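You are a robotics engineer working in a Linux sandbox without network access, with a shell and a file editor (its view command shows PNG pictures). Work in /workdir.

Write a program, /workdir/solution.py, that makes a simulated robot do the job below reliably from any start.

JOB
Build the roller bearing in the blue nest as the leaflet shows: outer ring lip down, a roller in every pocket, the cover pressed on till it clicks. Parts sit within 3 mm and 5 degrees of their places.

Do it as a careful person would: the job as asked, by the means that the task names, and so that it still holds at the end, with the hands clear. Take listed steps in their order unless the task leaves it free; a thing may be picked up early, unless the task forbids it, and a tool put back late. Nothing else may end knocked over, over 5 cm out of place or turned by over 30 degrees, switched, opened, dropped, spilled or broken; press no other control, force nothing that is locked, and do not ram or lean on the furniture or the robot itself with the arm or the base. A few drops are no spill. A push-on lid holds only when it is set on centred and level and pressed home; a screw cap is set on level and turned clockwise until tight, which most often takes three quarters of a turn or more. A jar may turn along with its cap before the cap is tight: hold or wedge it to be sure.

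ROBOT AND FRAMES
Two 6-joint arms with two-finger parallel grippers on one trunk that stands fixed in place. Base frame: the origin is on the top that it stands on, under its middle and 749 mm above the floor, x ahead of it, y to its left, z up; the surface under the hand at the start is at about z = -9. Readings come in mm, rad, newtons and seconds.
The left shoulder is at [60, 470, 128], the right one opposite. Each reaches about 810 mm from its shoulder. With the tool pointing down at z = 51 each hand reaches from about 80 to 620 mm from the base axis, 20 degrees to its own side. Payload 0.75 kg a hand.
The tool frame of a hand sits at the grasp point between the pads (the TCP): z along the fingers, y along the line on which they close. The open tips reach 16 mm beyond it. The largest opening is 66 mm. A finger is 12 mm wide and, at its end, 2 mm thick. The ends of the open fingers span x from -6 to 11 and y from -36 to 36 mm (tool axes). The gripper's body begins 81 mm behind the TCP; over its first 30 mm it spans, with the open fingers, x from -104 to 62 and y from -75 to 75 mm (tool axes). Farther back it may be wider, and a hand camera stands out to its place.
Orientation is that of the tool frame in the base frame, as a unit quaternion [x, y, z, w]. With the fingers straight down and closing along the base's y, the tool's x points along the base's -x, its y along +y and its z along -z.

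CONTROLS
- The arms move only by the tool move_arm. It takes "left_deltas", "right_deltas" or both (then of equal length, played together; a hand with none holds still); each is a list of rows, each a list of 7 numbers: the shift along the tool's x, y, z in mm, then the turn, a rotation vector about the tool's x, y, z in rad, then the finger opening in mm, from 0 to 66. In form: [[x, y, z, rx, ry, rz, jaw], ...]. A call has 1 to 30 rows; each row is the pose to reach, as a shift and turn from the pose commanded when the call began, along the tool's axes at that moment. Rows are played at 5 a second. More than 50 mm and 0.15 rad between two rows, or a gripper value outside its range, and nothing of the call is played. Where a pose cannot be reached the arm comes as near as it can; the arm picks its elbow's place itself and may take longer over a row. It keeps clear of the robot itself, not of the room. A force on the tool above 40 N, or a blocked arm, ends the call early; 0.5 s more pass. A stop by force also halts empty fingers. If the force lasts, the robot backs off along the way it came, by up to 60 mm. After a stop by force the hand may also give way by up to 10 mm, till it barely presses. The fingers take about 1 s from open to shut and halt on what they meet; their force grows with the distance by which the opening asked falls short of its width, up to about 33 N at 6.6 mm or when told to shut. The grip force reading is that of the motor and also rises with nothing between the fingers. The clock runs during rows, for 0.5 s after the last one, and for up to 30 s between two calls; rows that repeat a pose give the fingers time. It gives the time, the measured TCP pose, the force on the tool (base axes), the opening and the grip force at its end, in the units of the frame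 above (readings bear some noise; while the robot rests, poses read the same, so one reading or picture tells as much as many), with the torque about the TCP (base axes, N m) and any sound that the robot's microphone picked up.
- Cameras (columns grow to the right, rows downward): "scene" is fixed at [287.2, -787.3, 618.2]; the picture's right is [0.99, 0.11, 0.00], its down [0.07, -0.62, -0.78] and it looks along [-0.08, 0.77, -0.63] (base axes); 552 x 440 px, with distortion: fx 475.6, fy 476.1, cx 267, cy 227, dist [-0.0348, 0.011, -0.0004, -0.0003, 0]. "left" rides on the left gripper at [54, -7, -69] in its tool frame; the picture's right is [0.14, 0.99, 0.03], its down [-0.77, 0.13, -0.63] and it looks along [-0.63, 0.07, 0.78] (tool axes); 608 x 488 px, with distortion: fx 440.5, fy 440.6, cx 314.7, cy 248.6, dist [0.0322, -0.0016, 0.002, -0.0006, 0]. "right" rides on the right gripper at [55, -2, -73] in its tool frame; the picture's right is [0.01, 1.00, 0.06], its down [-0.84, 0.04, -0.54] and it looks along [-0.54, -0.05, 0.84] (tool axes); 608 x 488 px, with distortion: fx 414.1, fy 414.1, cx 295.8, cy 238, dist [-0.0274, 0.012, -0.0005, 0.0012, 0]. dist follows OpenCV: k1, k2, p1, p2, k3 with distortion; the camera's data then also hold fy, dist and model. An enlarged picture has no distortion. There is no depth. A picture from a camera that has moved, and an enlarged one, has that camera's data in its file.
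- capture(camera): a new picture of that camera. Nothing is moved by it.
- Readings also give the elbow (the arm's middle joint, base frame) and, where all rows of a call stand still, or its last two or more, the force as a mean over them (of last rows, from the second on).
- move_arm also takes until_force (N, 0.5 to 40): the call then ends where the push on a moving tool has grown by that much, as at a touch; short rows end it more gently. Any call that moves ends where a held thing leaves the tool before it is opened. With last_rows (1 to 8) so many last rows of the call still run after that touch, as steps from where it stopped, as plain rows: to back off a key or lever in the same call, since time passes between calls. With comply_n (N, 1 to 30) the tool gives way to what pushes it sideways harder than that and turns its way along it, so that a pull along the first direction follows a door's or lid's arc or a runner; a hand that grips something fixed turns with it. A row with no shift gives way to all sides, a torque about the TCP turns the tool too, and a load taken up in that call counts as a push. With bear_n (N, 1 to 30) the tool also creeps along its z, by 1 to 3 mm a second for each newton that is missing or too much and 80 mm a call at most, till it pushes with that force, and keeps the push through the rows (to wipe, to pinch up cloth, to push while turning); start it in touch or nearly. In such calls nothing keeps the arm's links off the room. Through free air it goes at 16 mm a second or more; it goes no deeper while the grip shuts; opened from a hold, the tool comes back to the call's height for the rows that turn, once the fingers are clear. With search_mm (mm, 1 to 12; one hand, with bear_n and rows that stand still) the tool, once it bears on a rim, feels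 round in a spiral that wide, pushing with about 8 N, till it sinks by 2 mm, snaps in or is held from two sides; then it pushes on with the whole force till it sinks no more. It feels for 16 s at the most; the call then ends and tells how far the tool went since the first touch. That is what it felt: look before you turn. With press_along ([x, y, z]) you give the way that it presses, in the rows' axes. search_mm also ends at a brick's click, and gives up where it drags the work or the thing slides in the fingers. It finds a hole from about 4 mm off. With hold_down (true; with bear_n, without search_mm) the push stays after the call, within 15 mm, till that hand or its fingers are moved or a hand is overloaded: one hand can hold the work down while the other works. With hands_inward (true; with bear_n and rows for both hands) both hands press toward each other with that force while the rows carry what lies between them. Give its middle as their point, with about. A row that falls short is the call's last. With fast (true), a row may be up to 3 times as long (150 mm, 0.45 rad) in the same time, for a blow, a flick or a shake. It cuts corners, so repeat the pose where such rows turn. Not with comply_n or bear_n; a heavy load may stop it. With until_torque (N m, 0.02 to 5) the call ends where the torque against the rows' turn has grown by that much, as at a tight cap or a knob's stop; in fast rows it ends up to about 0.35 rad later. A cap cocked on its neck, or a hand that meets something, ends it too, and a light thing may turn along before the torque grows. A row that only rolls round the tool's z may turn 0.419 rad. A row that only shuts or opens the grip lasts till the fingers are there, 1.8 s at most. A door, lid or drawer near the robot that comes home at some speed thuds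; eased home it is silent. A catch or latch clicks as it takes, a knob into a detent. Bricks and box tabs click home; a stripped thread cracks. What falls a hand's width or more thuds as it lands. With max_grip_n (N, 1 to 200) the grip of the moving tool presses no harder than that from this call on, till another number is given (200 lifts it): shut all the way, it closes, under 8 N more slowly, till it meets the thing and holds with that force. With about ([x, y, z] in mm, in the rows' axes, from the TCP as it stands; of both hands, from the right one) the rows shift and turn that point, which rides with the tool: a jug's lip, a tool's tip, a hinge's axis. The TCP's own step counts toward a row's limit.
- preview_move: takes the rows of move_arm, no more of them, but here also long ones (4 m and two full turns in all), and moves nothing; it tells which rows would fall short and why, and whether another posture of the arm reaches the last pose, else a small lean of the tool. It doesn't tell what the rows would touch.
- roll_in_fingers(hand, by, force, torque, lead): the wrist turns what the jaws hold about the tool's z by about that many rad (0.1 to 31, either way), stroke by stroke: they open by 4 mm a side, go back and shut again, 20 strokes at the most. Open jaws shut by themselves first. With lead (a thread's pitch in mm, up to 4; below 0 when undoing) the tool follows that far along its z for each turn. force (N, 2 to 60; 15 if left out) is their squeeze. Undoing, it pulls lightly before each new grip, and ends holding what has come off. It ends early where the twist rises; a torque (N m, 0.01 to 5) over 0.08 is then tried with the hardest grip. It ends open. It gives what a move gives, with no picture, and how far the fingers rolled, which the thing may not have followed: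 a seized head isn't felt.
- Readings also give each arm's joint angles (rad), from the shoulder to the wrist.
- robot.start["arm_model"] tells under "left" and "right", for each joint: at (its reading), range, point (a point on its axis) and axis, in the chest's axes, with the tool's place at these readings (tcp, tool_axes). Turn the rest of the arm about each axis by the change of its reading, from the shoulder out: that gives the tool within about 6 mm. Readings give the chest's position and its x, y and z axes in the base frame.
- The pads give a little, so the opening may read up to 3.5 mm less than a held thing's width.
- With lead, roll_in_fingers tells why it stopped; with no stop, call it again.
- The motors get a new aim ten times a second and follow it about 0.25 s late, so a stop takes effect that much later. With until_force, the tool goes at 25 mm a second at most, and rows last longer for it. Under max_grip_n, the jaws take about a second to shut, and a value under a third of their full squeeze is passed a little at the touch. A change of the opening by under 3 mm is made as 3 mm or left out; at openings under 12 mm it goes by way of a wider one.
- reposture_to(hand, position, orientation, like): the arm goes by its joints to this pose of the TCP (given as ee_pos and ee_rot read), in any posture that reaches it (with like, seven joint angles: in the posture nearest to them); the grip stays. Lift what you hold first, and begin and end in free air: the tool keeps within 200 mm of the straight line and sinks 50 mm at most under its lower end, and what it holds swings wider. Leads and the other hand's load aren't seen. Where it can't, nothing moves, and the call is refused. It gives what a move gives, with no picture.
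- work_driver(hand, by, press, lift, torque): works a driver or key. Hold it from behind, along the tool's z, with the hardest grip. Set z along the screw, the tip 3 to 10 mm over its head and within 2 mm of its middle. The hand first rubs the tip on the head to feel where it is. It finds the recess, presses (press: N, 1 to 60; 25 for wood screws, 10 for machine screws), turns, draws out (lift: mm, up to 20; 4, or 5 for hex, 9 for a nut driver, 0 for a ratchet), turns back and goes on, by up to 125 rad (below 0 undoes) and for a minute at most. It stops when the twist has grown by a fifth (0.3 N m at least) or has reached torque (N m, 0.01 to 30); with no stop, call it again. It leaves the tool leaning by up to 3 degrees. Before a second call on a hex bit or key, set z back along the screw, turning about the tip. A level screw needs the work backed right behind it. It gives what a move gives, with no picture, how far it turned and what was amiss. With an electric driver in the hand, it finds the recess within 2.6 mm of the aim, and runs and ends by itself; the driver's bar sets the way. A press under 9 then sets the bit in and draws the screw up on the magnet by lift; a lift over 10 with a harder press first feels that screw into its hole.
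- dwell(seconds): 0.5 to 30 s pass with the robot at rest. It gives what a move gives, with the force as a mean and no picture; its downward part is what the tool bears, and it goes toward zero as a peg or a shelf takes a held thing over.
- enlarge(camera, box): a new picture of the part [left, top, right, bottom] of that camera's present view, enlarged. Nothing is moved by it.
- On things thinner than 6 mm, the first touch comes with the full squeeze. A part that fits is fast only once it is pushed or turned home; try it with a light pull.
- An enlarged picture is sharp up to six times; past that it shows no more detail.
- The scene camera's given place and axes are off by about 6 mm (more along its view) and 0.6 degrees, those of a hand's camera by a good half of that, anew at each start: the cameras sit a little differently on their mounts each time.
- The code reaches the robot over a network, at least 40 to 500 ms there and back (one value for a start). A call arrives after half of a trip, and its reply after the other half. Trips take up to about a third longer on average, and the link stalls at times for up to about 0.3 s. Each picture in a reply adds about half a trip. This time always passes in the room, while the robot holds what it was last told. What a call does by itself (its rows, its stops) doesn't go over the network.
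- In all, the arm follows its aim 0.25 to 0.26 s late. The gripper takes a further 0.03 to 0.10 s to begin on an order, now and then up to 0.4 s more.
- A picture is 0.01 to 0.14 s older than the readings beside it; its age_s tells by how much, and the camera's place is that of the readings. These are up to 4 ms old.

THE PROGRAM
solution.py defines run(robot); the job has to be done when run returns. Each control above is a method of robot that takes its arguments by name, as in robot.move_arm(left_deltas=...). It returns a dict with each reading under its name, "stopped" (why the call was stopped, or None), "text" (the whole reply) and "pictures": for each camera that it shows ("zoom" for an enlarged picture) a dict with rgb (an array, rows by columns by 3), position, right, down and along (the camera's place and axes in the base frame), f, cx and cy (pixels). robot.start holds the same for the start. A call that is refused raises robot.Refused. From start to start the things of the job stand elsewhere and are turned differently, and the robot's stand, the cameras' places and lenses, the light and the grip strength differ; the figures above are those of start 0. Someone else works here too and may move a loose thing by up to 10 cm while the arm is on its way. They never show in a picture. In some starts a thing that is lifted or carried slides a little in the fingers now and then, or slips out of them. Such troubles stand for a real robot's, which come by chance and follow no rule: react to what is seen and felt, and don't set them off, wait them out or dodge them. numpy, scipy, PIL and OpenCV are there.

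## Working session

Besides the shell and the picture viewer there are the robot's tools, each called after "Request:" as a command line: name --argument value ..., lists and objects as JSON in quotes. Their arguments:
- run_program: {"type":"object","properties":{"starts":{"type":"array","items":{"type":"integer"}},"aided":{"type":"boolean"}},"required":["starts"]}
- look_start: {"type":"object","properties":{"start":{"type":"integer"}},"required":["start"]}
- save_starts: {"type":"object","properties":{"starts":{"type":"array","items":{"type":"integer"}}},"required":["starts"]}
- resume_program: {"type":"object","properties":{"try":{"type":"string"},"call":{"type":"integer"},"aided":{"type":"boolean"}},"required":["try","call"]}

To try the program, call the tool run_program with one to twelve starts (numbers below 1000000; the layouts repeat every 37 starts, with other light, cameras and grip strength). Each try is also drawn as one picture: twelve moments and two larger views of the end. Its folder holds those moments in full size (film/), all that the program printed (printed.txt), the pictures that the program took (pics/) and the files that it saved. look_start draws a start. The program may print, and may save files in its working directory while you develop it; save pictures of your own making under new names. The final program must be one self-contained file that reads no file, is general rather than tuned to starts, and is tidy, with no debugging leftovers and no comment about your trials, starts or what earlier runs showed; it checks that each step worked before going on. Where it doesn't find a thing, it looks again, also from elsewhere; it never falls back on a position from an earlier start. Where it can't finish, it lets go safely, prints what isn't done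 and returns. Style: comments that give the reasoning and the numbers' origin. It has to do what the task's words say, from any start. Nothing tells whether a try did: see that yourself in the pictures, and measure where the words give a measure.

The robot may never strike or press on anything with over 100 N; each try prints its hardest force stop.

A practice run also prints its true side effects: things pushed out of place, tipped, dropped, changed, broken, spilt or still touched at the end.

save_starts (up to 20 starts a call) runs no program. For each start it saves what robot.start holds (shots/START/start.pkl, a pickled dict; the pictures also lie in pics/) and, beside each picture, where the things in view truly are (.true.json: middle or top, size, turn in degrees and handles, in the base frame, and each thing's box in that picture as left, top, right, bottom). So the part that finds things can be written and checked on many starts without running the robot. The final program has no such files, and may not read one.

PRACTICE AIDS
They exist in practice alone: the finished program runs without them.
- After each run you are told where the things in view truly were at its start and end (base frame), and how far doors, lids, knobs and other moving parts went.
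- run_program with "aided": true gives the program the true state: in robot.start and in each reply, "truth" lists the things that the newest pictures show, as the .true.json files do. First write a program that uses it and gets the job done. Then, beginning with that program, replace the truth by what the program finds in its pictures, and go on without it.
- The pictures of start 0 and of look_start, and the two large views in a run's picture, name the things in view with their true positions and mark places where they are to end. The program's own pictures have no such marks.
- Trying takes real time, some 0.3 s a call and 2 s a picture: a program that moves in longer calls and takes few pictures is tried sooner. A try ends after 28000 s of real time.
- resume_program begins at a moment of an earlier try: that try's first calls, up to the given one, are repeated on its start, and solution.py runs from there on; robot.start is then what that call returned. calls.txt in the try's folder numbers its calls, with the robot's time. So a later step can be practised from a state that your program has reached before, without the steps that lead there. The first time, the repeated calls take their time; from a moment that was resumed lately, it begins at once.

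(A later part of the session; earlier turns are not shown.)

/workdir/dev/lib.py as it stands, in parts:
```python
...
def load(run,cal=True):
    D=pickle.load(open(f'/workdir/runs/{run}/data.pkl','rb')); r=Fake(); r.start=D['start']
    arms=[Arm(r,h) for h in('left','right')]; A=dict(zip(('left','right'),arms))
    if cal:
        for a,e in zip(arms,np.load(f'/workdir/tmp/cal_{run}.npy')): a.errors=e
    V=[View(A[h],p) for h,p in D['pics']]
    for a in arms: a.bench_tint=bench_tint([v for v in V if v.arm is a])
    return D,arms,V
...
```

View /workdir/tmp/m1.png

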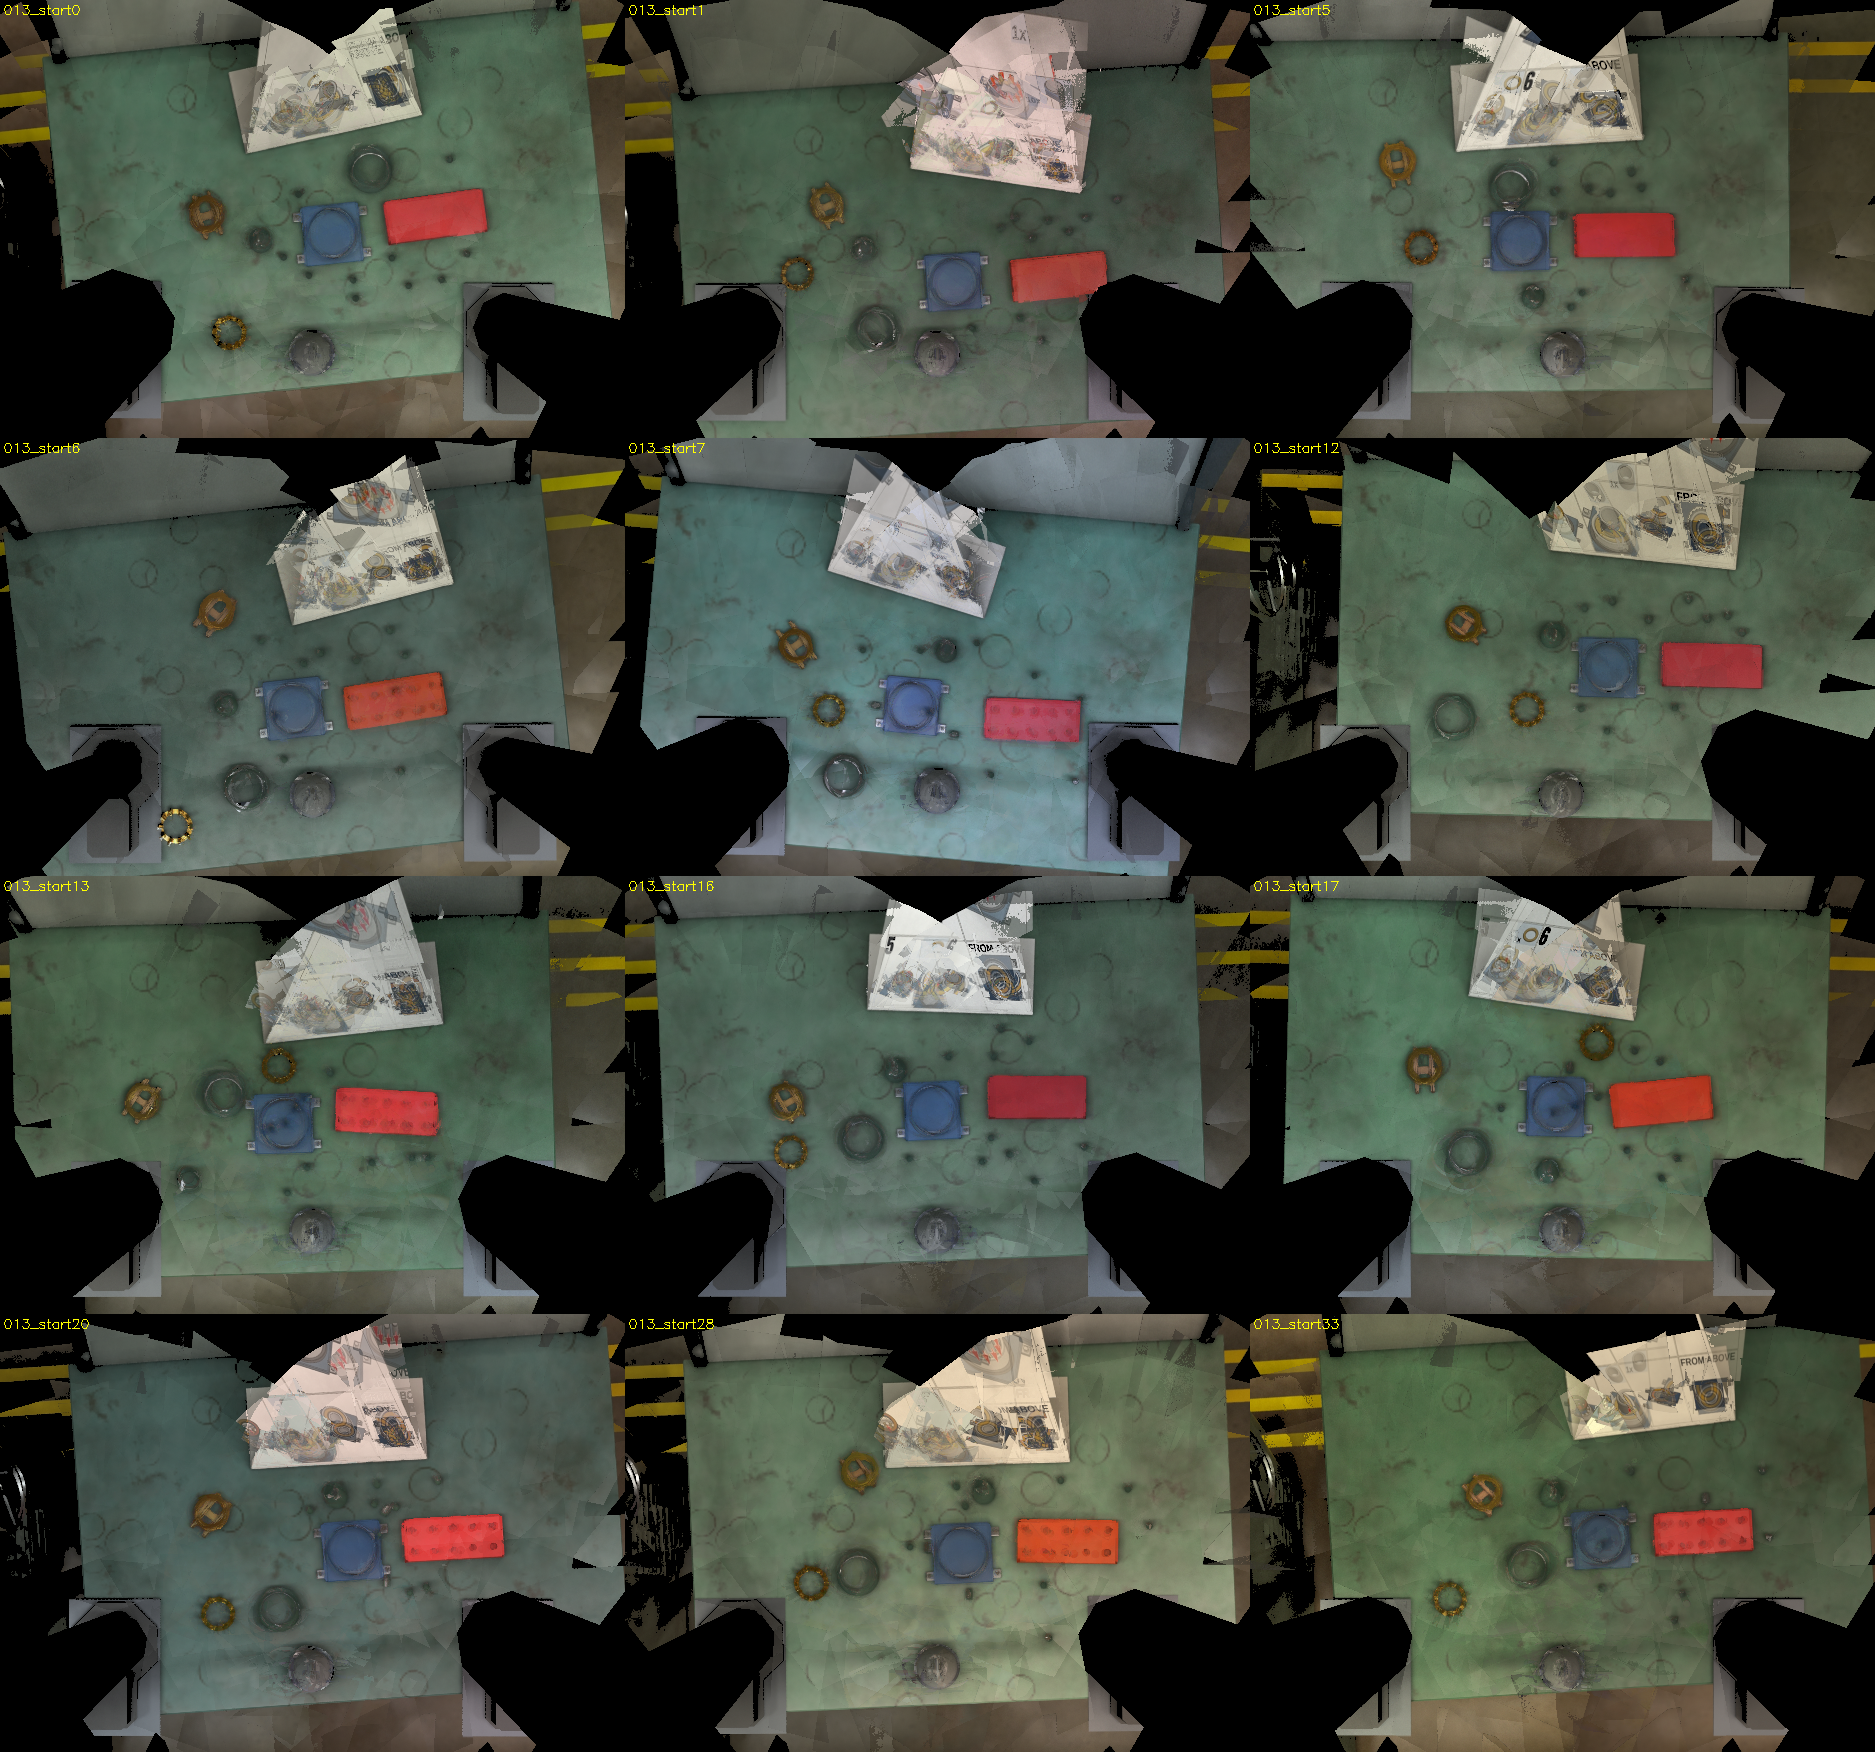

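```bash
cd /workdir && wc -l src/* dev/* && cat src/a_head.py src/b_arm.py
```

```text
   93 src/a_head.py
  175 src/b_arm.py
   67 src/c_view.py
   98 src/d_calib.py
   82 dev/ba0.py
   18 dev/cam.py
   26 dev/kin.py
   17 dev/lib.py
   24 dev/t_fine.py
   11 dev/t_hyst.py
   20 dev/t_survey.py
  631 total
"""Builds the roller bearing in the blue nest."""
import cv2
import numpy as np
from scipy import ndimage
from scipy.spatial.transform import Rotation

UP = np.array([0.0, 0.0, 1.0])
OPEN = 66.0


# ---------------------------------------------------------------- geometry

def rot_z(a):
    c, s = np.cos(a), np.sin(a)
    return np.array([[c, -s, 0], [s, c, 0], [0, 0, 1.0]])


def rot_y(a):
    c, s = np.cos(a), np.sin(a)
    return np.array([[c, 0, s], [0, 1.0, 0], [-s, 0, c]])


def rot_of(vector):
    return cv2.Rodrigues(np.asarray(vector, float))[0]


def turn_of(rot):
    return Rotation.from_matrix(rot).as_rotvec()


def pose_of(place=(0, 0, 0), rot=None):
    pose = np.eye(4)
    pose[:3, 3] = place
    if rot is not None:
        pose[:3, :3] = rot
    return pose


def inverse(pose):
    return pose_of(-pose[:3, :3].T @ pose[:3, 3], pose[:3, :3].T)


def carry(pose, points):
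    return np.asarray(points, float) @ pose[:3, :3].T + pose[:3, 3]


def shifted(pose, by):
    return pose_of(pose[:3, 3] + by, pose[:3, :3])


def at_height(pose, z):
    return shifted(pose, UP * (z - pose[2, 3]))


def nudged(pose, step):
    """The pose shifted by step[:3] and turned about its own origin by step[3:]."""
    return pose_of(pose[:3, 3] + step[:3], rot_of(step[3:6]) @ pose[:3, :3])


def step_between(a, b):
    return np.r_[b[:3, 3] - a[:3, 3], turn_of(b[:3, :3] @ a[:3, :3].T)]


def lean_of(pose):
    return np.arccos(np.clip(pose[2, 2], -1, 1))


def heading(vector):
    return np.arctan2(vector[1], vector[0])


def unit(angle):
    return np.stack([np.cos(angle), np.sin(angle), np.zeros_like(angle)], -1)


def wrap(angle, period=2 * np.pi):
    return (angle + period / 2) % period - period / 2


def apart(a, b):
    """Distance seen from above."""
    d = np.asarray(a)[..., :2] - np.asarray(b)[..., :2]
    return np.hypot(d[..., 0], d[..., 1])


def tool_rot(yaw, lean=0.0):
    """Fingers down, the camera looking toward yaw; lean swings the fingertips that way."""
    return rot_z(yaw) @ rot_y(np.pi - lean)


def blur(image, sigma):
    return cv2.GaussianBlur(image, (0, 0), sigma)


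# ---------------------------------------------------------------- the arms

class Arm:
    """One arm: its kinematics, its calibration and moves that allow for joint friction.

    Poses are true poses in the bench frame (the base frame with z = 0 on the bench)
    unless they are called nominal, which is what the motors read.
    """

    # Spread of the unknowns that the survey finds: six joint zeros (rad), the foot's shift
    # (mm) and lean (rad), the camera's shift (mm) and turn (rad) on its bracket.
    SPREAD = np.array([.015, .01, .01, .05, .05, .05, 2, 2, 2, .005, .005, 3, 3, 3, .005, .005, .005])
    # The joints are springs (N mm per rad) with friction. BAND is half the dead band of each,
    # TRIFLE the change for which a joint is not set going at all (rad).
    SPRING = np.array([43e3, 145e3, 400e3, 10e3, 37e3, 10e3])
    BAND = np.array([.002, .005, .004, .001, .002, .003])
    TRIFLE = np.array([.0008, .002, .0015, .003, .003, .005])

    def __init__(self, robot, hand):
        self.robot, self.hand = robot, hand
        self.side = 1.0 if hand == "right" else -1.0
        model = robot.start["arm_model"][hand]
        shoulder, elbow, wrist = (np.array(model["point"][i], float) for i in (1, 3, 5))
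        self.shoulder = shoulder + np.round(robot.start["chest position"])
        self.upper, self.fore = np.linalg.norm(elbow - shoulder), np.linalg.norm(wrist - elbow)
        self.palm = np.linalg.norm(model["tcp"] - wrist)
        out = unit(self.side * model["at"][0])
        self.crook = np.arctan2((elbow - shoulder) @ out, (elbow - shoulder)[2]) - model["at"][1]
        self.limits = np.delete(np.array(model["range"]), 2, axis=0)
        self.errors = np.zeros(len(self.SPREAD))
        self.load = 0.0
        self.slack = np.zeros(6)
        self.read(robot.start)
        self.aim = self.aim_for(self.q, self.slack)
        self.jaw = OPEN
        self.mount = inverse(self.forward(self.q)) @ camera_pose(robot.start["pictures"][hand])

    def forward(self, q):
        """Nominal tool pose for six joint angles."""
        rot = rot_z(self.side * q[0]) @ rot_y(q[1])
        place = self.shoulder + (rot @ rot_y(self.crook))[:, 2] * self.upper
        rot = rot @ rot_y(q[2])
        place = place + rot[:, 2] * self.fore
        rot = rot @ rot_z(self.side * q[3]) @ rot_y(q[4]) @ rot_z(self.side * q[5])
        return pose_of(place + rot[:, 2] * self.palm, rot)

    def backward(self, pose):
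        """Joint angles (elbow up, wrist unflipped) for a nominal tool pose."""
        wrist = pose[:3, 3] - pose[:3, 2] * self.palm - self.shoulder
        cosine = (wrist @ wrist - self.upper ** 2 - self.fore ** 2) / (2 * self.upper * self.fore)
        bend = np.arccos(np.clip(cosine, -1, 1))
        pitch = (np.arctan2(np.hypot(*wrist[:2]), wrist[2])
                 - np.arctan2(self.fore * np.sin(bend), self.upper + self.fore * np.cos(bend)))
        rest = (rot_z(heading(wrist)) @ rot_y(pitch + bend)).T @ pose[:3, :3]
        return np.array([self.side * heading(wrist), pitch - self.crook, bend + self.crook,
                         self.side * heading(rest[:, 2]), lean_of(rest),
                         self.side * np.arctan2(rest[2, 1], -rest[2, 0])])

    def foot(self, errors):
        rot = rot_of([errors[9], errors[10], 0])
        return pose_of(self.shoulder + errors[6:9] - rot @ self.shoulder, rot)

    def tool_at(self, q, errors=None):
        errors = self.errors if errors is None else errors
        return self.foot(errors) @ self.forward(q + errors[:6])

    def camera_at(self, q, errors=None):
        errors = self.errors if errors is None else errors
        return self.tool_at(q, errors) @ nudged(self.mount, errors[11:])

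    def joints_for(self, pose):
        return self.backward(inverse(self.foot(self.errors)) @ pose) - self.errors[:6]

    @property
    def pose(self):
        return self.tool_at(self.q)

    def read(self, reply):
        rot = Rotation.from_quat(reply[self.hand + "_ee_rot"]).as_matrix()
        self.q = self.backward(pose_of(reply[self.hand + "_ee_pos"], rot))
        self.width = reply[self.hand + "_gripper_width"]
        self.force = np.array(reply[self.hand + "_contact_force"])
        self.reply = reply

    def send(self, aims, **options):
        """Plays joint aims, one a row. False if the robot cut the move short."""
        for first in range(0, len(aims), 30):
            back = inverse(self.forward(self.aim))
            steps = [back @ self.forward(aim) for aim in aims[first:first + 30]]
            rows = [[*map(float, s[:3, 3]), *map(float, turn_of(s[:3, :3])), float(self.jaw)]
                    for s in steps]
            self.read(self.robot.move_arm(**{self.hand + "_deltas": rows}, **options))
            self.aim = aims[first:first + 30][-1]
            if self.reply["stopped"]:
                self.aim = self.aim_for(self.q, 0)
                return False
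        return True

    def levers(self, q):
        """How far the tool's point goes for a turn of each joint: (3, 6), mm per rad."""
        here = self.forward(q)[:3, 3]
        return np.array([self.forward(q + d)[:3, 3] - here for d in np.eye(6) * 1e-5]).T / 1e-5

    def aim_for(self, q, slack):
        """The aim under which the joints come to rest at q, having last turned toward slack."""
        # The arm's own weight sags the shoulder and adds to its friction as it reaches out.
        reach = np.array([0, np.sin(q[1] + self.crook) + .6 * np.sin(q[1] + q[2]), 0, 0, 0, 0])
        return (q + slack * (self.BAND + .009 * reach) - .016 * reach
                + self.load * self.levers(q)[2] / self.SPRING)

    def follow(self, path, hold=1, free=True, **options):
        """Takes the joints along a path. In free air, what they miss it by corrects the
        reckoning of where they are aimed, which the readings do not tell."""
        turned_at, aims, moved = self.q, [], np.zeros(6, bool)
        for q in path:
            moving = abs(q - turned_at) > self.TRIFLE
            self.slack = np.where(moving, np.sign(q - turned_at), self.slack)
            turned_at, moved = np.where(moving, q, turned_at), moved | moving
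            aims.append(np.where(moved, self.aim_for(q, self.slack), self.aim))
        if not self.send(aims + aims[-1:] * hold, **options):
            return False
        if free:
            miss = (path[-1] - self.q) * moved
            self.aim = self.aim - miss + .5 * np.clip(miss, -4 * self.TRIFLE, 4 * self.TRIFLE)
        return True

    def move(self, *poses, speed=150.0, **options):
        """Straight lines through the poses, easing in and out; speed in mm/s."""
        poses = [self.pose, *poses]
        steps = [step_between(a, b) for a, b in zip(poses, poses[1:])]
        # Rows come five a second; 0.075 rad a row leaves room for the easing's peak.
        ends = np.cumsum([0] + [max(np.linalg.norm(s[:3]) * 5 / speed, np.linalg.norm(s[3:]) / .075, 1e-6)
                                for s in steps])
        count = max(2, int(np.ceil(ends[-1])))
        path = []
        for t in ends[-1] * (1 - np.cos(np.pi * np.arange(1, count + 1) / count)) / 2:
            i = min(np.searchsorted(ends, t), len(steps)) - 1
            path.append(self.joints_for(nudged(poses[i], steps[i] * (t - ends[i]) / (ends[i + 1] - ends[i]))))
        return self.follow(path, **options)

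    def settle(self, pose, across=0.7, height=2.0, tries=8):
        """Corrects what is left of a move, in free air. The joints slip in jumps of about a
        millimetre, so it may take several goes."""
        for _ in range(tries):
            miss = step_between(self.pose, pose)
            askew = np.linalg.norm(miss[3:]) > .02
            if np.hypot(*miss[:2]) < across and abs(miss[2]) < height and not askew:
                return True
            goal = self.joints_for(pose)
            if not askew:
                # The wrist is left alone: every joint that turns adds its own jump.
                goal = self.q + np.r_[np.linalg.solve(self.levers(self.q)[:, :3], miss[:3]), 0, 0, 0]
            if not self.follow([(self.q + goal) / 2, goal]):
                return False
        return False

    def set_jaw(self, jaw, **options):
        self.jaw = jaw
        return self.send([self.aim] * 2, **options)

    def look(self, box=None):
        """A picture of this hand's camera, enlarged if a box is given."""
        if box is None:
            picture = self.robot.capture(camera=self.hand)["pictures"][self.hand]
        else:
            picture = self.robot.enlarge(camera=self.hand, box=box)["pictures"]["zoom"]
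        return View(self, picture)

    def over(self, radius, bearing, z, roll=0.0, lean=0.0):
        """A tool pose in polar terms about the shoulder; angles in degrees, toward the middle."""
        angle = self.side * np.radians(bearing)
        place = self.shoulder * [1, 1, 0] + radius * unit(angle) + z * UP
        return pose_of(place, tool_rot(angle + self.side * np.radians(roll), np.radians(lean)))
```

```bash
cd /workdir && cat src/c_view.py src/d_calib.py dev/lib.py dev/t_survey.py tmp/cal.py tmp/mont.py
```

```text
# ---------------------------------------------------------------- pictures

def camera_pose(picture):
    u, _, v = np.linalg.svd(np.array([picture["right"], picture["down"], picture["along"]]).T)
    return pose_of(picture["position"], u @ v)


class View:
    """An undistorted picture of a hand's camera with the joint angles at which it was taken."""

    def __init__(self, arm, picture):
        self.arm, self.width = arm, arm.width
        self.focal = np.array([picture["f"], picture.get("fy", picture["f"])])
        self.centre = np.array([picture["cx"], picture["cy"]])
        self.lens = np.r_[np.c_[np.diag(self.focal), self.centre], [UP]]
        self.rgb = np.ascontiguousarray(picture["rgb"], np.uint8)
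        if "dist" in picture:
            self.rgb = cv2.undistort(self.rgb, self.lens, np.array(picture["dist"], float))
        self.q = arm.backward(camera_pose(picture) @ inverse(arm.mount))
        self.place()

    def place(self):
        self.tool, self.pose = self.arm.tool_at(self.q), self.arm.camera_at(self.q)
        self.eye, self.axes = self.pose[:3, 3], self.pose[:3, :3]

    def project(self, points):
        local = (points - self.eye) @ self.axes
        return local[..., :2] / np.maximum(local[..., 2:], 1e-3) * self.focal + self.centre

    def cast(self, pixels, z=0.0):
        """Where the pixels' rays meet the level z."""
        flat = (np.asarray(pixels, float) - self.centre) / self.focal
        rays = flat @ self.axes[:, :2].T + self.axes[:, 2]
        return self.eye + rays * (z - self.eye[2]) / rays[..., 2:]

    def slope(self, points):
        """How the points' pixels change as the points move: (n, 2, 3)."""
        local = (points - self.eye) @ self.axes
        flat = local[:, :2] / local[:, 2:]
        return ((self.axes.T[:2] - flat[:, :, None] * self.axes[:, 2])
                * self.focal[:, None] / local[:, 2, None, None])

    def from_above(self, image, grid, z=0.0):
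        """The image as it would lie on the level z, over the grid's cells."""
        to_rays = np.c_[np.eye(3, 2) * grid.cell, np.r_[grid.corner, z] - self.eye]
        return cv2.warpPerspective(image, self.lens @ self.axes.T @ to_rays, grid.shape[::-1],
                                   flags=cv2.WARP_INVERSE_MAP | cv2.INTER_LINEAR)

    def faces(self, grid, slant):
        """Cells in front of the camera and no farther off than slant times its height."""
        return ((apart(grid.points, self.eye) < slant * self.eye[2])
                & ((grid.points - self.eye[:2]) @ self.axes[:2, 2] > self.eye[2] * self.axes[2, 2]))


class Grid:
    """Square cells on the bench; columns run along x, rows along y."""

    def __init__(self, low, high, cell):
        self.corner, self.cell = np.array(low[:2], float), cell
        self.points = np.stack(np.meshgrid(np.arange(low[0], high[0], cell),
                                           np.arange(low[1], high[1], cell)), -1)
        self.shape = self.points.shape[:2]

    def place(self, columns_rows):
        return self.corner + np.asarray(columns_rows) * self.cell


# ---------------------------------------------------------------- calibration

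def tints(rgb, sigma=1.0):
    """Logarithms of green over red, green over blue, and green: the first two ignore shade."""
    log = np.log(blur(rgb.astype(np.float32), sigma) + 6)
    return np.dstack([log[..., 1] - log[..., 0], log[..., 1] - log[..., 2], log[..., 1]])


def bench_tint(views):
    """The bench's colour in one camera: it fills most of the pictures' upper halves."""
    samples = np.concatenate([tints(v.rgb[:150:4, ::4]).reshape(-1, 3) for v in views])
    return np.median(samples[samples[:, 0] > 0], axis=0)


def bench_mask(view):
    """Pixels that show bare bench, its brown stains included, well away from any edge."""
    tint = tints(view.rgb, 1.5) - view.arm.bench_tint
    steep = np.hypot(*np.gradient(tint[..., 2]))
    bare = ((tint[..., 0] > -.42) & (tint[..., 0] < .25) & (blur(tint[..., 0], 8) > -.22)
            & (abs(tint[..., 1]) < .16) & (abs(tint[..., 2]) < .55) & (steep < .05))
    return cv2.erode(bare.astype(np.float32), np.ones((7, 7)), borderValue=0)


def bench_pattern(view, grid):
    """The bench's stains and mottling as this view shows them from above, and where it does."""
    shade = view.from_above(tints(view.rgb, .8)[..., 2], grid)
    seen = (view.from_above(view.bare, grid) > .99) & view.faces(grid, 1.3)
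    seen = seen.astype(np.float32)
    fine, coarse = (blur(shade * seen, s) / (blur(seen, s) + 1e-6) for s in (1, 5))
    return np.tanh((fine - coarse) / .04) * seen, seen


def match_bench(views, reach):
    """Pixels of two views that show the same spot of the bench, sought within reach cells."""
    grid, half = Grid((-250, -800), (800, 800), 1.5), 16
    patterns, seen = zip(*(bench_pattern(v, grid) for v in views))
    covered = [cv2.blur(s, (2 * half, 2 * half))[::half, ::half] > .7 for s in seen]
    matches = []
    for i, j in zip(*np.triu_indices(len(views), 1)):
        pairs = []
        for row, col in np.argwhere((covered[i] & covered[j])[3:-3, 3:-3]) * half + 3 * half:
            wide = half + reach
            score = cv2.matchTemplate(patterns[j][row - wide:row + wide, col - wide:col + wide],
                                      patterns[i][row - half:row + half, col - half:col + half],
                                      cv2.TM_CCORR_NORMED)
            _, best, _, (u, v) = cv2.minMaxLoc(score)
            if best > .6 and 0 < min(u, v) and max(u, v) < 2 * reach:
                pairs.append([col, row, col + u - reach + vertex(*score[v, u - 1:u + 2]),
                              row + v - reach + vertex(*score[v - 1:v + 2, u])])
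        if len(pairs) >= 5:
            here, there = np.hsplit(np.array(pairs, float), 2)
            agree = cv2.estimateAffine2D(here.copy(), there.copy(), ransacReprojThreshold=2.5)[1][:, 0] > 0
            if agree.sum() >= 5:
                here, there = (np.pad(grid.place(p[agree]), ((0, 0), (0, 1))) for p in (here, there))
                matches.append((i, j, views[i].project(here), views[j].project(there)))
    return matches


def vertex(before, at, after):
    """Where the parabola through three neighbouring values peaks."""
    return (before - after) / (2 * np.minimum(before + after - 2 * at, -1e-9))


def calibrate(arms, views, reaches):
    """Finds the arms' errors as those under which all views agree on the bench's pattern."""
    size = len(Arm.SPREAD)
    spread = np.diag(np.tile(Arm.SPREAD, 2) ** 2)
    # Both feet stand on one stand, whose height against the bench is known to about 1 cm.
    spread[np.ix_([8, size + 8], [8, size + 8])] += 10 ** 2
    prior = np.linalg.inv(spread)
    for reach in reaches:
        matches = match_bench(views, reach)
        for tolerance in (20, 10, 5, 2, 1, 1)[0 if reach > 10 else 3:]:
            effects = np.zeros((len(views), 6, 2 * size))
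            for view, effect in zip(views, effects):
                for k, change in enumerate(np.eye(size) * 1e-5):
                    moved = view.arm.camera_at(view.q, view.arm.errors + change)
                    effect[:, arms.index(view.arm) * size + k] = step_between(view.pose, moved) / 1e-5
            normal, pull = prior.copy(), prior @ np.concatenate([a.errors for a in arms])
            for i, j, here, there in matches:
                spots = views[i].cast(here)
                miss, slope = views[j].project(spots) - there, views[j].slope(spots)
                ray_i, ray_j = (spots - views[i].eye)[:, None], (spots - views[j].eye)[:, None]
                along = slope - np.sum(slope * ray_i / ray_i[..., 2:], -1, keepdims=True) * UP
                rows = (np.dstack([along, np.cross(ray_i, along)]) @ effects[i]
                        - np.dstack([slope, np.cross(ray_j, slope)]) @ effects[j]).reshape(-1, 2 * size)
                # The patches overlap and recur in many pairs, so each counts as good to 2 px only.
                weight = np.repeat(1 / (1 + np.sum(miss ** 2, 1) / tolerance ** 2), 2) / 2 ** 2
                normal += rows.T @ (rows * weight[:, None])
                pull += rows.T @ (weight * miss.ravel())
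            for arm, step in zip(arms, np.split(np.linalg.solve(normal, pull), 2)):
                arm.errors = arm.errors - step
            for view in views:
                view.place()
    misses = [np.linalg.norm(views[j].project(views[i].cast(a)) - b, axis=1) for i, j, a, b in matches]
    return np.concatenate(misses or [[np.inf]]), normal

import glob,pickle,sys,time,types,numpy as np,cv2
sys.path[:0]=['/workdir/tmp']
from mont import mont,plot
np.set_printoptions(suppress=True,linewidth=200,precision=2)
S=types.ModuleType('S'); sys.modules['S']=S
for f in sorted(glob.glob('/workdir/src/[a-z]_*.py')): exec(compile(open(f).read(),f,'exec'),S.__dict__)
globals().update({k:v for k,v in S.__dict__.items() if not k.startswith('__')})
class Fake: pass
def load(run,cal=True):
    D=pickle.load(open(f'/workdir/runs/{run}/data.pkl','rb')); r=Fake(); r.start=D['start']
    arms=[Arm(r,h) for h in('left','right')]; A=dict(zip(('left','right'),arms))
    if cal:
        for a,e in zip(arms,np.load(f'/workdir/tmp/cal_{run}.npy')): a.errors=e
    V=[View(A[h],p) for h,p in D['pics']]
    for a in arms: a.bench_tint=bench_tint([v for v in V if v.arm is a])
    return D,arms,V
RUNS=sorted([f.split('/')[-2] for f in glob.glob('/workdir/runs/01[34]_start*/data.pkl')],key=lambda r:int(r.split('start')[1]))

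import pickle
SURVEY = ([(190, b, 240, 0, -15) for b in (-15, 25, 65, 105, 140)]
          + [(320, b, 240, 0, -15) for b in (110, 85, 60, 35, 10, -15)]
          + [(440, b, 240, 0, -15) for b in (-5, 15, 35, 55, 75)]
          + [(440, 60, 180, 70, -10), (400, 45, 160, 140, 0), (380, 60, 150, 0, 15), (420, 65, 180, -70, -10), (400, 55, 160, -140, 0)])
def run(robot):
    arms=[Arm(robot,h) for h in ('left','right')]
    P=[]; TR={}; J=[]
    for a in arms: a.move(a.over(230,10,250))
    for a in arms:
        for s in SURVEY:
            T=a.over(*s); ok=a.move(T)
            if not ok or 'reach' in a.reply['text']: print(a.hand,s,a.reply['stopped'],[l for l in a.reply['text'].split('\n') if 'reach' in l])
            r=robot.capture(camera=a.hand); P.append((a.hand,r['pictures'][a.hand]))
            for t in r.get('truth') or []: TR[(t['name'],tuple(t['centre']))]=t
        a.move(a.over(230,10,250))
        for j in (30,):
            a.set_jaw(j); J.append((a.hand,a.width,robot.capture(camera=a.hand)['pictures'][a.hand]))
    pickle.dump(dict(pics=P,jaws=J,truth=list(TR.values()),start=dict(robot.start)),open('data.pkl','wb'))
import sys; sys.path[:0]=['/workdir/dev']
from lib import *
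ims=[]
for run in RUNS:
    t=time.time(); D,arms,V=load(run,False)
    for v in V: v.bare=bench_mask(v)
    m,N=calibrate(arms,V,(24,12,4))
    np.save(f'/workdir/tmp/cal_{run}.npy',[a.errors for a in arms])
    print(run,len(m),np.median(m).round(2),'%.0fs'%(time.time()-t),[ (a.errors*np.where(Arm.SPREAD<1,1000,1)).round().astype(int).tolist() for a in arms])
    g=Grid((-200,-750),(850,750),2.4); St=[]
    for v in V:
        o=v.from_above(v.rgb,g).astype(np.float32); ok=(v.from_above((v.rgb.max(2)>45).astype(np.float32),g)>.99)&v.faces(g,1.3); o[~ok]=np.nan; St.append(o)
    ims.append(np.nan_to_num(np.nanmedian(St,0)).astype(np.uint8).transpose(1,0,2)[::-1,::-1,::-1])
print(np.sqrt(np.diag(np.linalg.inv(N)))[:17]*np.where(Arm.SPREAD<1,1000,1))
mont(ims,'/workdir/tmp/m1.png',3,labels=RUNS)
import sys,cv2,numpy as np
def mont(files,out,cols=3,scale=1.0,labels=None):
    ims=[]
    for i,f in enumerate(files):
        im=cv2.imread(f) if isinstance(f,str) else f
        if scale!=1: im=cv2.resize(im,None,fx=scale,fy=scale,interpolation=cv2.INTER_AREA if scale<1 else cv2.INTER_CUBIC)
        im=im.copy()
        cv2.putText(im,labels[i] if labels else (f[-28:] if isinstance(f,str) else str(i)),(3,14),0,0.45,(0,255,255),1)
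        ims.append(im)
    h=max(i.shape[0] for i in ims);w=max(i.shape[1] for i in ims)
    rows=(len(ims)+cols-1)//cols
    M=np.zeros((rows*h,cols*w,3),np.uint8)
    for i,im in enumerate(ims): M[(i//cols)*h:(i//cols)*h+im.shape[0],(i%cols)*w:(i%cols)*w+im.shape[1]]=im
    cv2.imwrite(out,M)
if __name__=='__main__':
    mont(sys.argv[4:],sys.argv[1],int(sys.argv[2]),float(sys.argv[3]))
def plot(series,w=400,h=300,dots=True):
    im=np.full((h,w,3),255,np.uint8); A=np.concatenate([np.c_[x,y] for x,y in series]); lo,hi=A.min(0),A.max(0)+1e-9
    cols=[(255,0,0),(0,0,255),(0,150,0),(200,0,200),(0,150,200),(0,0,0),(200,200,0)]
    for k,(x,y) in enumerate(series):
        P=((np.c_[x,y]-lo)/(hi-lo)*[w-50,-(h-45)]+[40,h-20]).astype(np.int32)
        cv2.polylines(im,[P],False,cols[k%7],1,cv2.LINE_AA)
        if dots:
            for p in P: cv2.circle(im,tuple(map(int,p)),2,cols[k%7],-1)
    for t in np.linspace(0,1,5):
        cv2.putText(im,'%.3g'%(lo[0]+t*(hi-lo)[0]),(int(25+t*(w-55)),h-4),0,.35,(0,0,0)); cv2.putText(im,'%.3g'%(lo[1]+t*(hi-lo)[1]),(0,int(h-17-t*(h-45))),0,.35,(0,0,0))
    return im
```

```bash
cd /workdir && ls runs start0 start0/pics shots/2 shots/2/pics && python3 -c "
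import sys; sys.path[:0]=['dev']
from lib import *
D,arms,V=load('013_start13')
for t in D['truth']: print({k:v for k,v in t.items() if k!='box'})
print(D['start'].keys())
"; ls runs/007_start4/pics | head -100
```

```text
runs:
001_start0
004_start3
005_start0
005_start3
006_start0
007_start13
007_start20
007_start4
008_start1
009_start1
010_start1
010_start5
011_start1
011_start12
011_start5
012_start1
012_start12
012_start5
013_start0
013_start1
013_start12
013_start13
013_start16
013_start17
013_start20
013_start28
013_start33
013_start5
013_start6
013_start7

shots/2:
pics
start.pkl

shots/2/pics:
000_left.json
000_left.png
000_left.true.json
000_right.json
000_right.png
000_right.true.json
000_scene.json
000_scene.png
000_scene.true.json

start0:
pics

start0/pics:
000_left.json
000_left.png
000_right.json
000_right.png
000_scene.json
000_scene.png
{'name': 'outer ring', 'centre': [323.0, 210.0, 16.0], 'size': [103.0, 103.0, 32.0], 'yaw': -99.0, 'tilt': 0, 'foot_top_z': [0.0, 31.0]}
{'name': 'brass cage', 'centre': [393.0, 80.0, 13.0], 'size': [82.0, 82.0, 27.0], 'yaw': 11.0, 'tilt': 0, 'foot_top_z': [0.0, 27.0]}
{'name': 'bearing roller', 'centre': [241.0, 98.0, 23.0], 'size': [16.0, 16.0, 24.0], 'yaw': -65.0, 'tilt': 0, 'foot_top_z': [12.0, 35.0]}
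{'name': 'bearing roller', 'centre': [175.0, -276.0, 12.0], 'size': [16.0, 16.0, 24.0], 'yaw': -51.0, 'tilt': 0, 'foot_top_z': [0.0, 23.0]}
{'name': 'bearing roller', 'centre': [378.0, -45.0, 12.0], 'size': [16.0, 16.0, 24.0], 'yaw': 84.0, 'tilt': 0, 'foot_top_z': [0.0, 23.0]}
{'name': 'bearing roller', 'centre': [314.0, 19.0, 23.0], 'size': [16.0, 16.0, 24.0], 'yaw': 109.0, 'tilt': 0, 'foot_top_z': [12.0, 35.0]}
{'name': 'bearing roller', 'centre': [164.0, -143.0, 12.0], 'size': [16.0, 16.0, 24.0], 'yaw': -9.0, 'tilt': 0, 'foot_top_z': [0.0, 23.0]}
{'name': 'bearing roller', 'centre': [152.0, 12.0, 12.0], 'size': [16.0, 16.0, 24.0], 'yaw': -123.0, 'tilt': 0, 'foot_top_z': [0.0, 23.0]}
{'name': 'bearing roller', 'centre': [253.0, 63.0, 23.0], 'size': [16.0, 16.0, 24.0], 'yaw': -25.0, 'tilt': 0, 'foot_top_z': [12.0, 35.0]}
{'name': 'bearing roller', 'centre': [287.0, 43.0, 23.0], 'size': [16.0, 16.0, 24.0], 'yaw': -104.0, 'tilt': 0, 'foot_top_z': [12.0, 35.0]}
{'name': 'bearing roller', 'centre': [91.0, 59.0, 12.0], 'size': [16.0, 16.0, 24.0], 'yaw': -153.0, 'tilt': 0, 'foot_top_z': [0.0, 23.0]}
{'name': 'bearing roller', 'centre': [174.0, -239.0, 12.0], 'size': [16.0, 16.0, 24.0], 'yaw': 150.0, 'tilt': 0, 'foot_top_z': [0.0, 23.0]}
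{'name': 'inner ring', 'centre': [120.0, 298.0, 16.0], 'size': [55.0, 55.0, 32.0], 'yaw': 90.0, 'tilt': 0, 'foot_top_z': [0.0, 31.0]}
{'name': 'brass cage cover', 'centre': [307.0, 407.0, 14.0], 'size': [87.0, 87.0, 5.0], 'yaw': -118.0, 'tilt': 0, 'foot_top_z': [12.0, 16.0]}
{'name': 'wooden rest', 'centre': [311.0, 409.0, 6.0], 'size': [44.0, 104.0, 12.0], 'yaw': -124.0, 'tilt': 0, 'foot_top_z': [0.0, 12.0]}
{'name': 'roller holder', 'centre': [282.0, -179.0, 8.0], 'size': [238.0, 99.0, 16.0], 'yaw': -93.0, 'tilt': 0, 'foot_top_z': [0.0, 16.0]}
{'name': 'leaflet', 'centre': [569.0, -91.0, 137.0], 'size': [435.0, 199.0, 275.0], 'yaw': -84.0, 'tilt': 0, 'foot_top_z': [0.0, 274.0]}
dict_keys(['stopped', 'text', 'time_s', 'left_ee_pos', 'left_ee_rot', 'left_contact_force', 'left_wrist_torque', 'left_gripper_width', 'left_grip_force', 'left_joint angles', 'left_elbow', 'right_ee_pos', 'right_ee_rot', 'right_contact_force', 'right_wrist_torque', 'right_gripper_width', 'right_grip_force', 'right_joint angles', 'right_elbow', 'chest position', 'chest axes', 'truth', 'pictures', 'arm_model'])
000_left.json
000_left.png
000_right.json
000_right.png
000_scene.json
000_scene.png
005_left.json
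005_left.png
007_left.json
007_left.png
010_left.json
010_left.png
012_left.json
012_left.png
014_left.json
014_left.png
017_left.json
017_left.png
019_left.json
019_left.png
021_left.json
021_left.png
024_left.json
024_left.png
026_left.json
026_left.png
028_left.json
028_left.png
031_left.json
031_left.png
033_left.json
033_left.png
036_left.json
036_left.png
038_left.json
038_left.png
041_left.json
041_left.png
043_left.json
043_left.png
046_left.json
046_left.png
048_left.json
048_left.png
051_left.json
051_left.png
053_left.json
053_left.png
055_left.json
055_left.png
056_zoom.json
056_zoom.png
060_left.json
060_left.png
062_left.json
062_left.png
063_zoom.json
063_zoom.png
067_left.json
067_left.png
069_left.json
069_left.png
073_left.json
073_left.png
075_left.json
075_left.png
076_zoom.json
076_zoom.png
082_left.json
082_left.png
084_left.json
084_left.png
086_left.json
086_left.png
089_left.json
089_left.png
091_right.json
091_right.png
093_right.json
093_right.png
096_right.json
096_right.png
098_right.json
098_right.png
100_right.json
100_right.png
103_right.json
103_right.png
105_right.json
105_right.png
107_right.json
107_right.png
110_right.json
110_right.png
112_right.json
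112_right.png
114_right.json
114_right.png
117_right.json
117_right.png
```

View /workdir/start0/pics/000_scene.png

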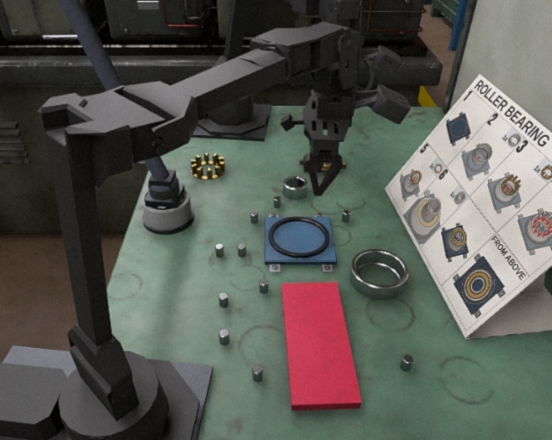

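```bash
cd /workdir && ls runs/001_start0/pics runs/004_start3/pics runs/005_start0/pics runs/006_start0/pics | grep -v json | tr '\n' ' '; ls runs/007_start*/pics/*zoom.png; python3 tmp/mont.py tmp/m1.png 3 1 $(ls runs/007_start{4,13,20}/pics/*zoom.png | head -9)
```

```text
runs/001_start0/pics: 000_left.png 000_right.png 000_scene.png  runs/004_start3/pics: 000_left.png 000_right.png 000_scene.png 001_zoom.png 002_zoom.png 003_zoom.png 004_zoom.png 005_zoom.png 006_zoom.png 007_zoom.png  runs/005_start0/pics: 000_left.png 000_right.png 000_scene.png 006_right.png 050_right.png 052_right.png 054_right.png 057_right.png  runs/006_start0/pics: 000_left.png 000_right.png 000_scene.png runs/007_start13/pics/056_zoom.png
runs/007_start13/pics/063_zoom.png
runs/007_start13/pics/094_zoom.png
runs/007_start20/pics/057_zoom.png
runs/007_start20/pics/064_zoom.png
runs/007_start20/pics/168_zoom.png
runs/007_start4/pics/056_zoom.png
runs/007_start4/pics/063_zoom.png
runs/007_start4/pics/076_zoom.png
```

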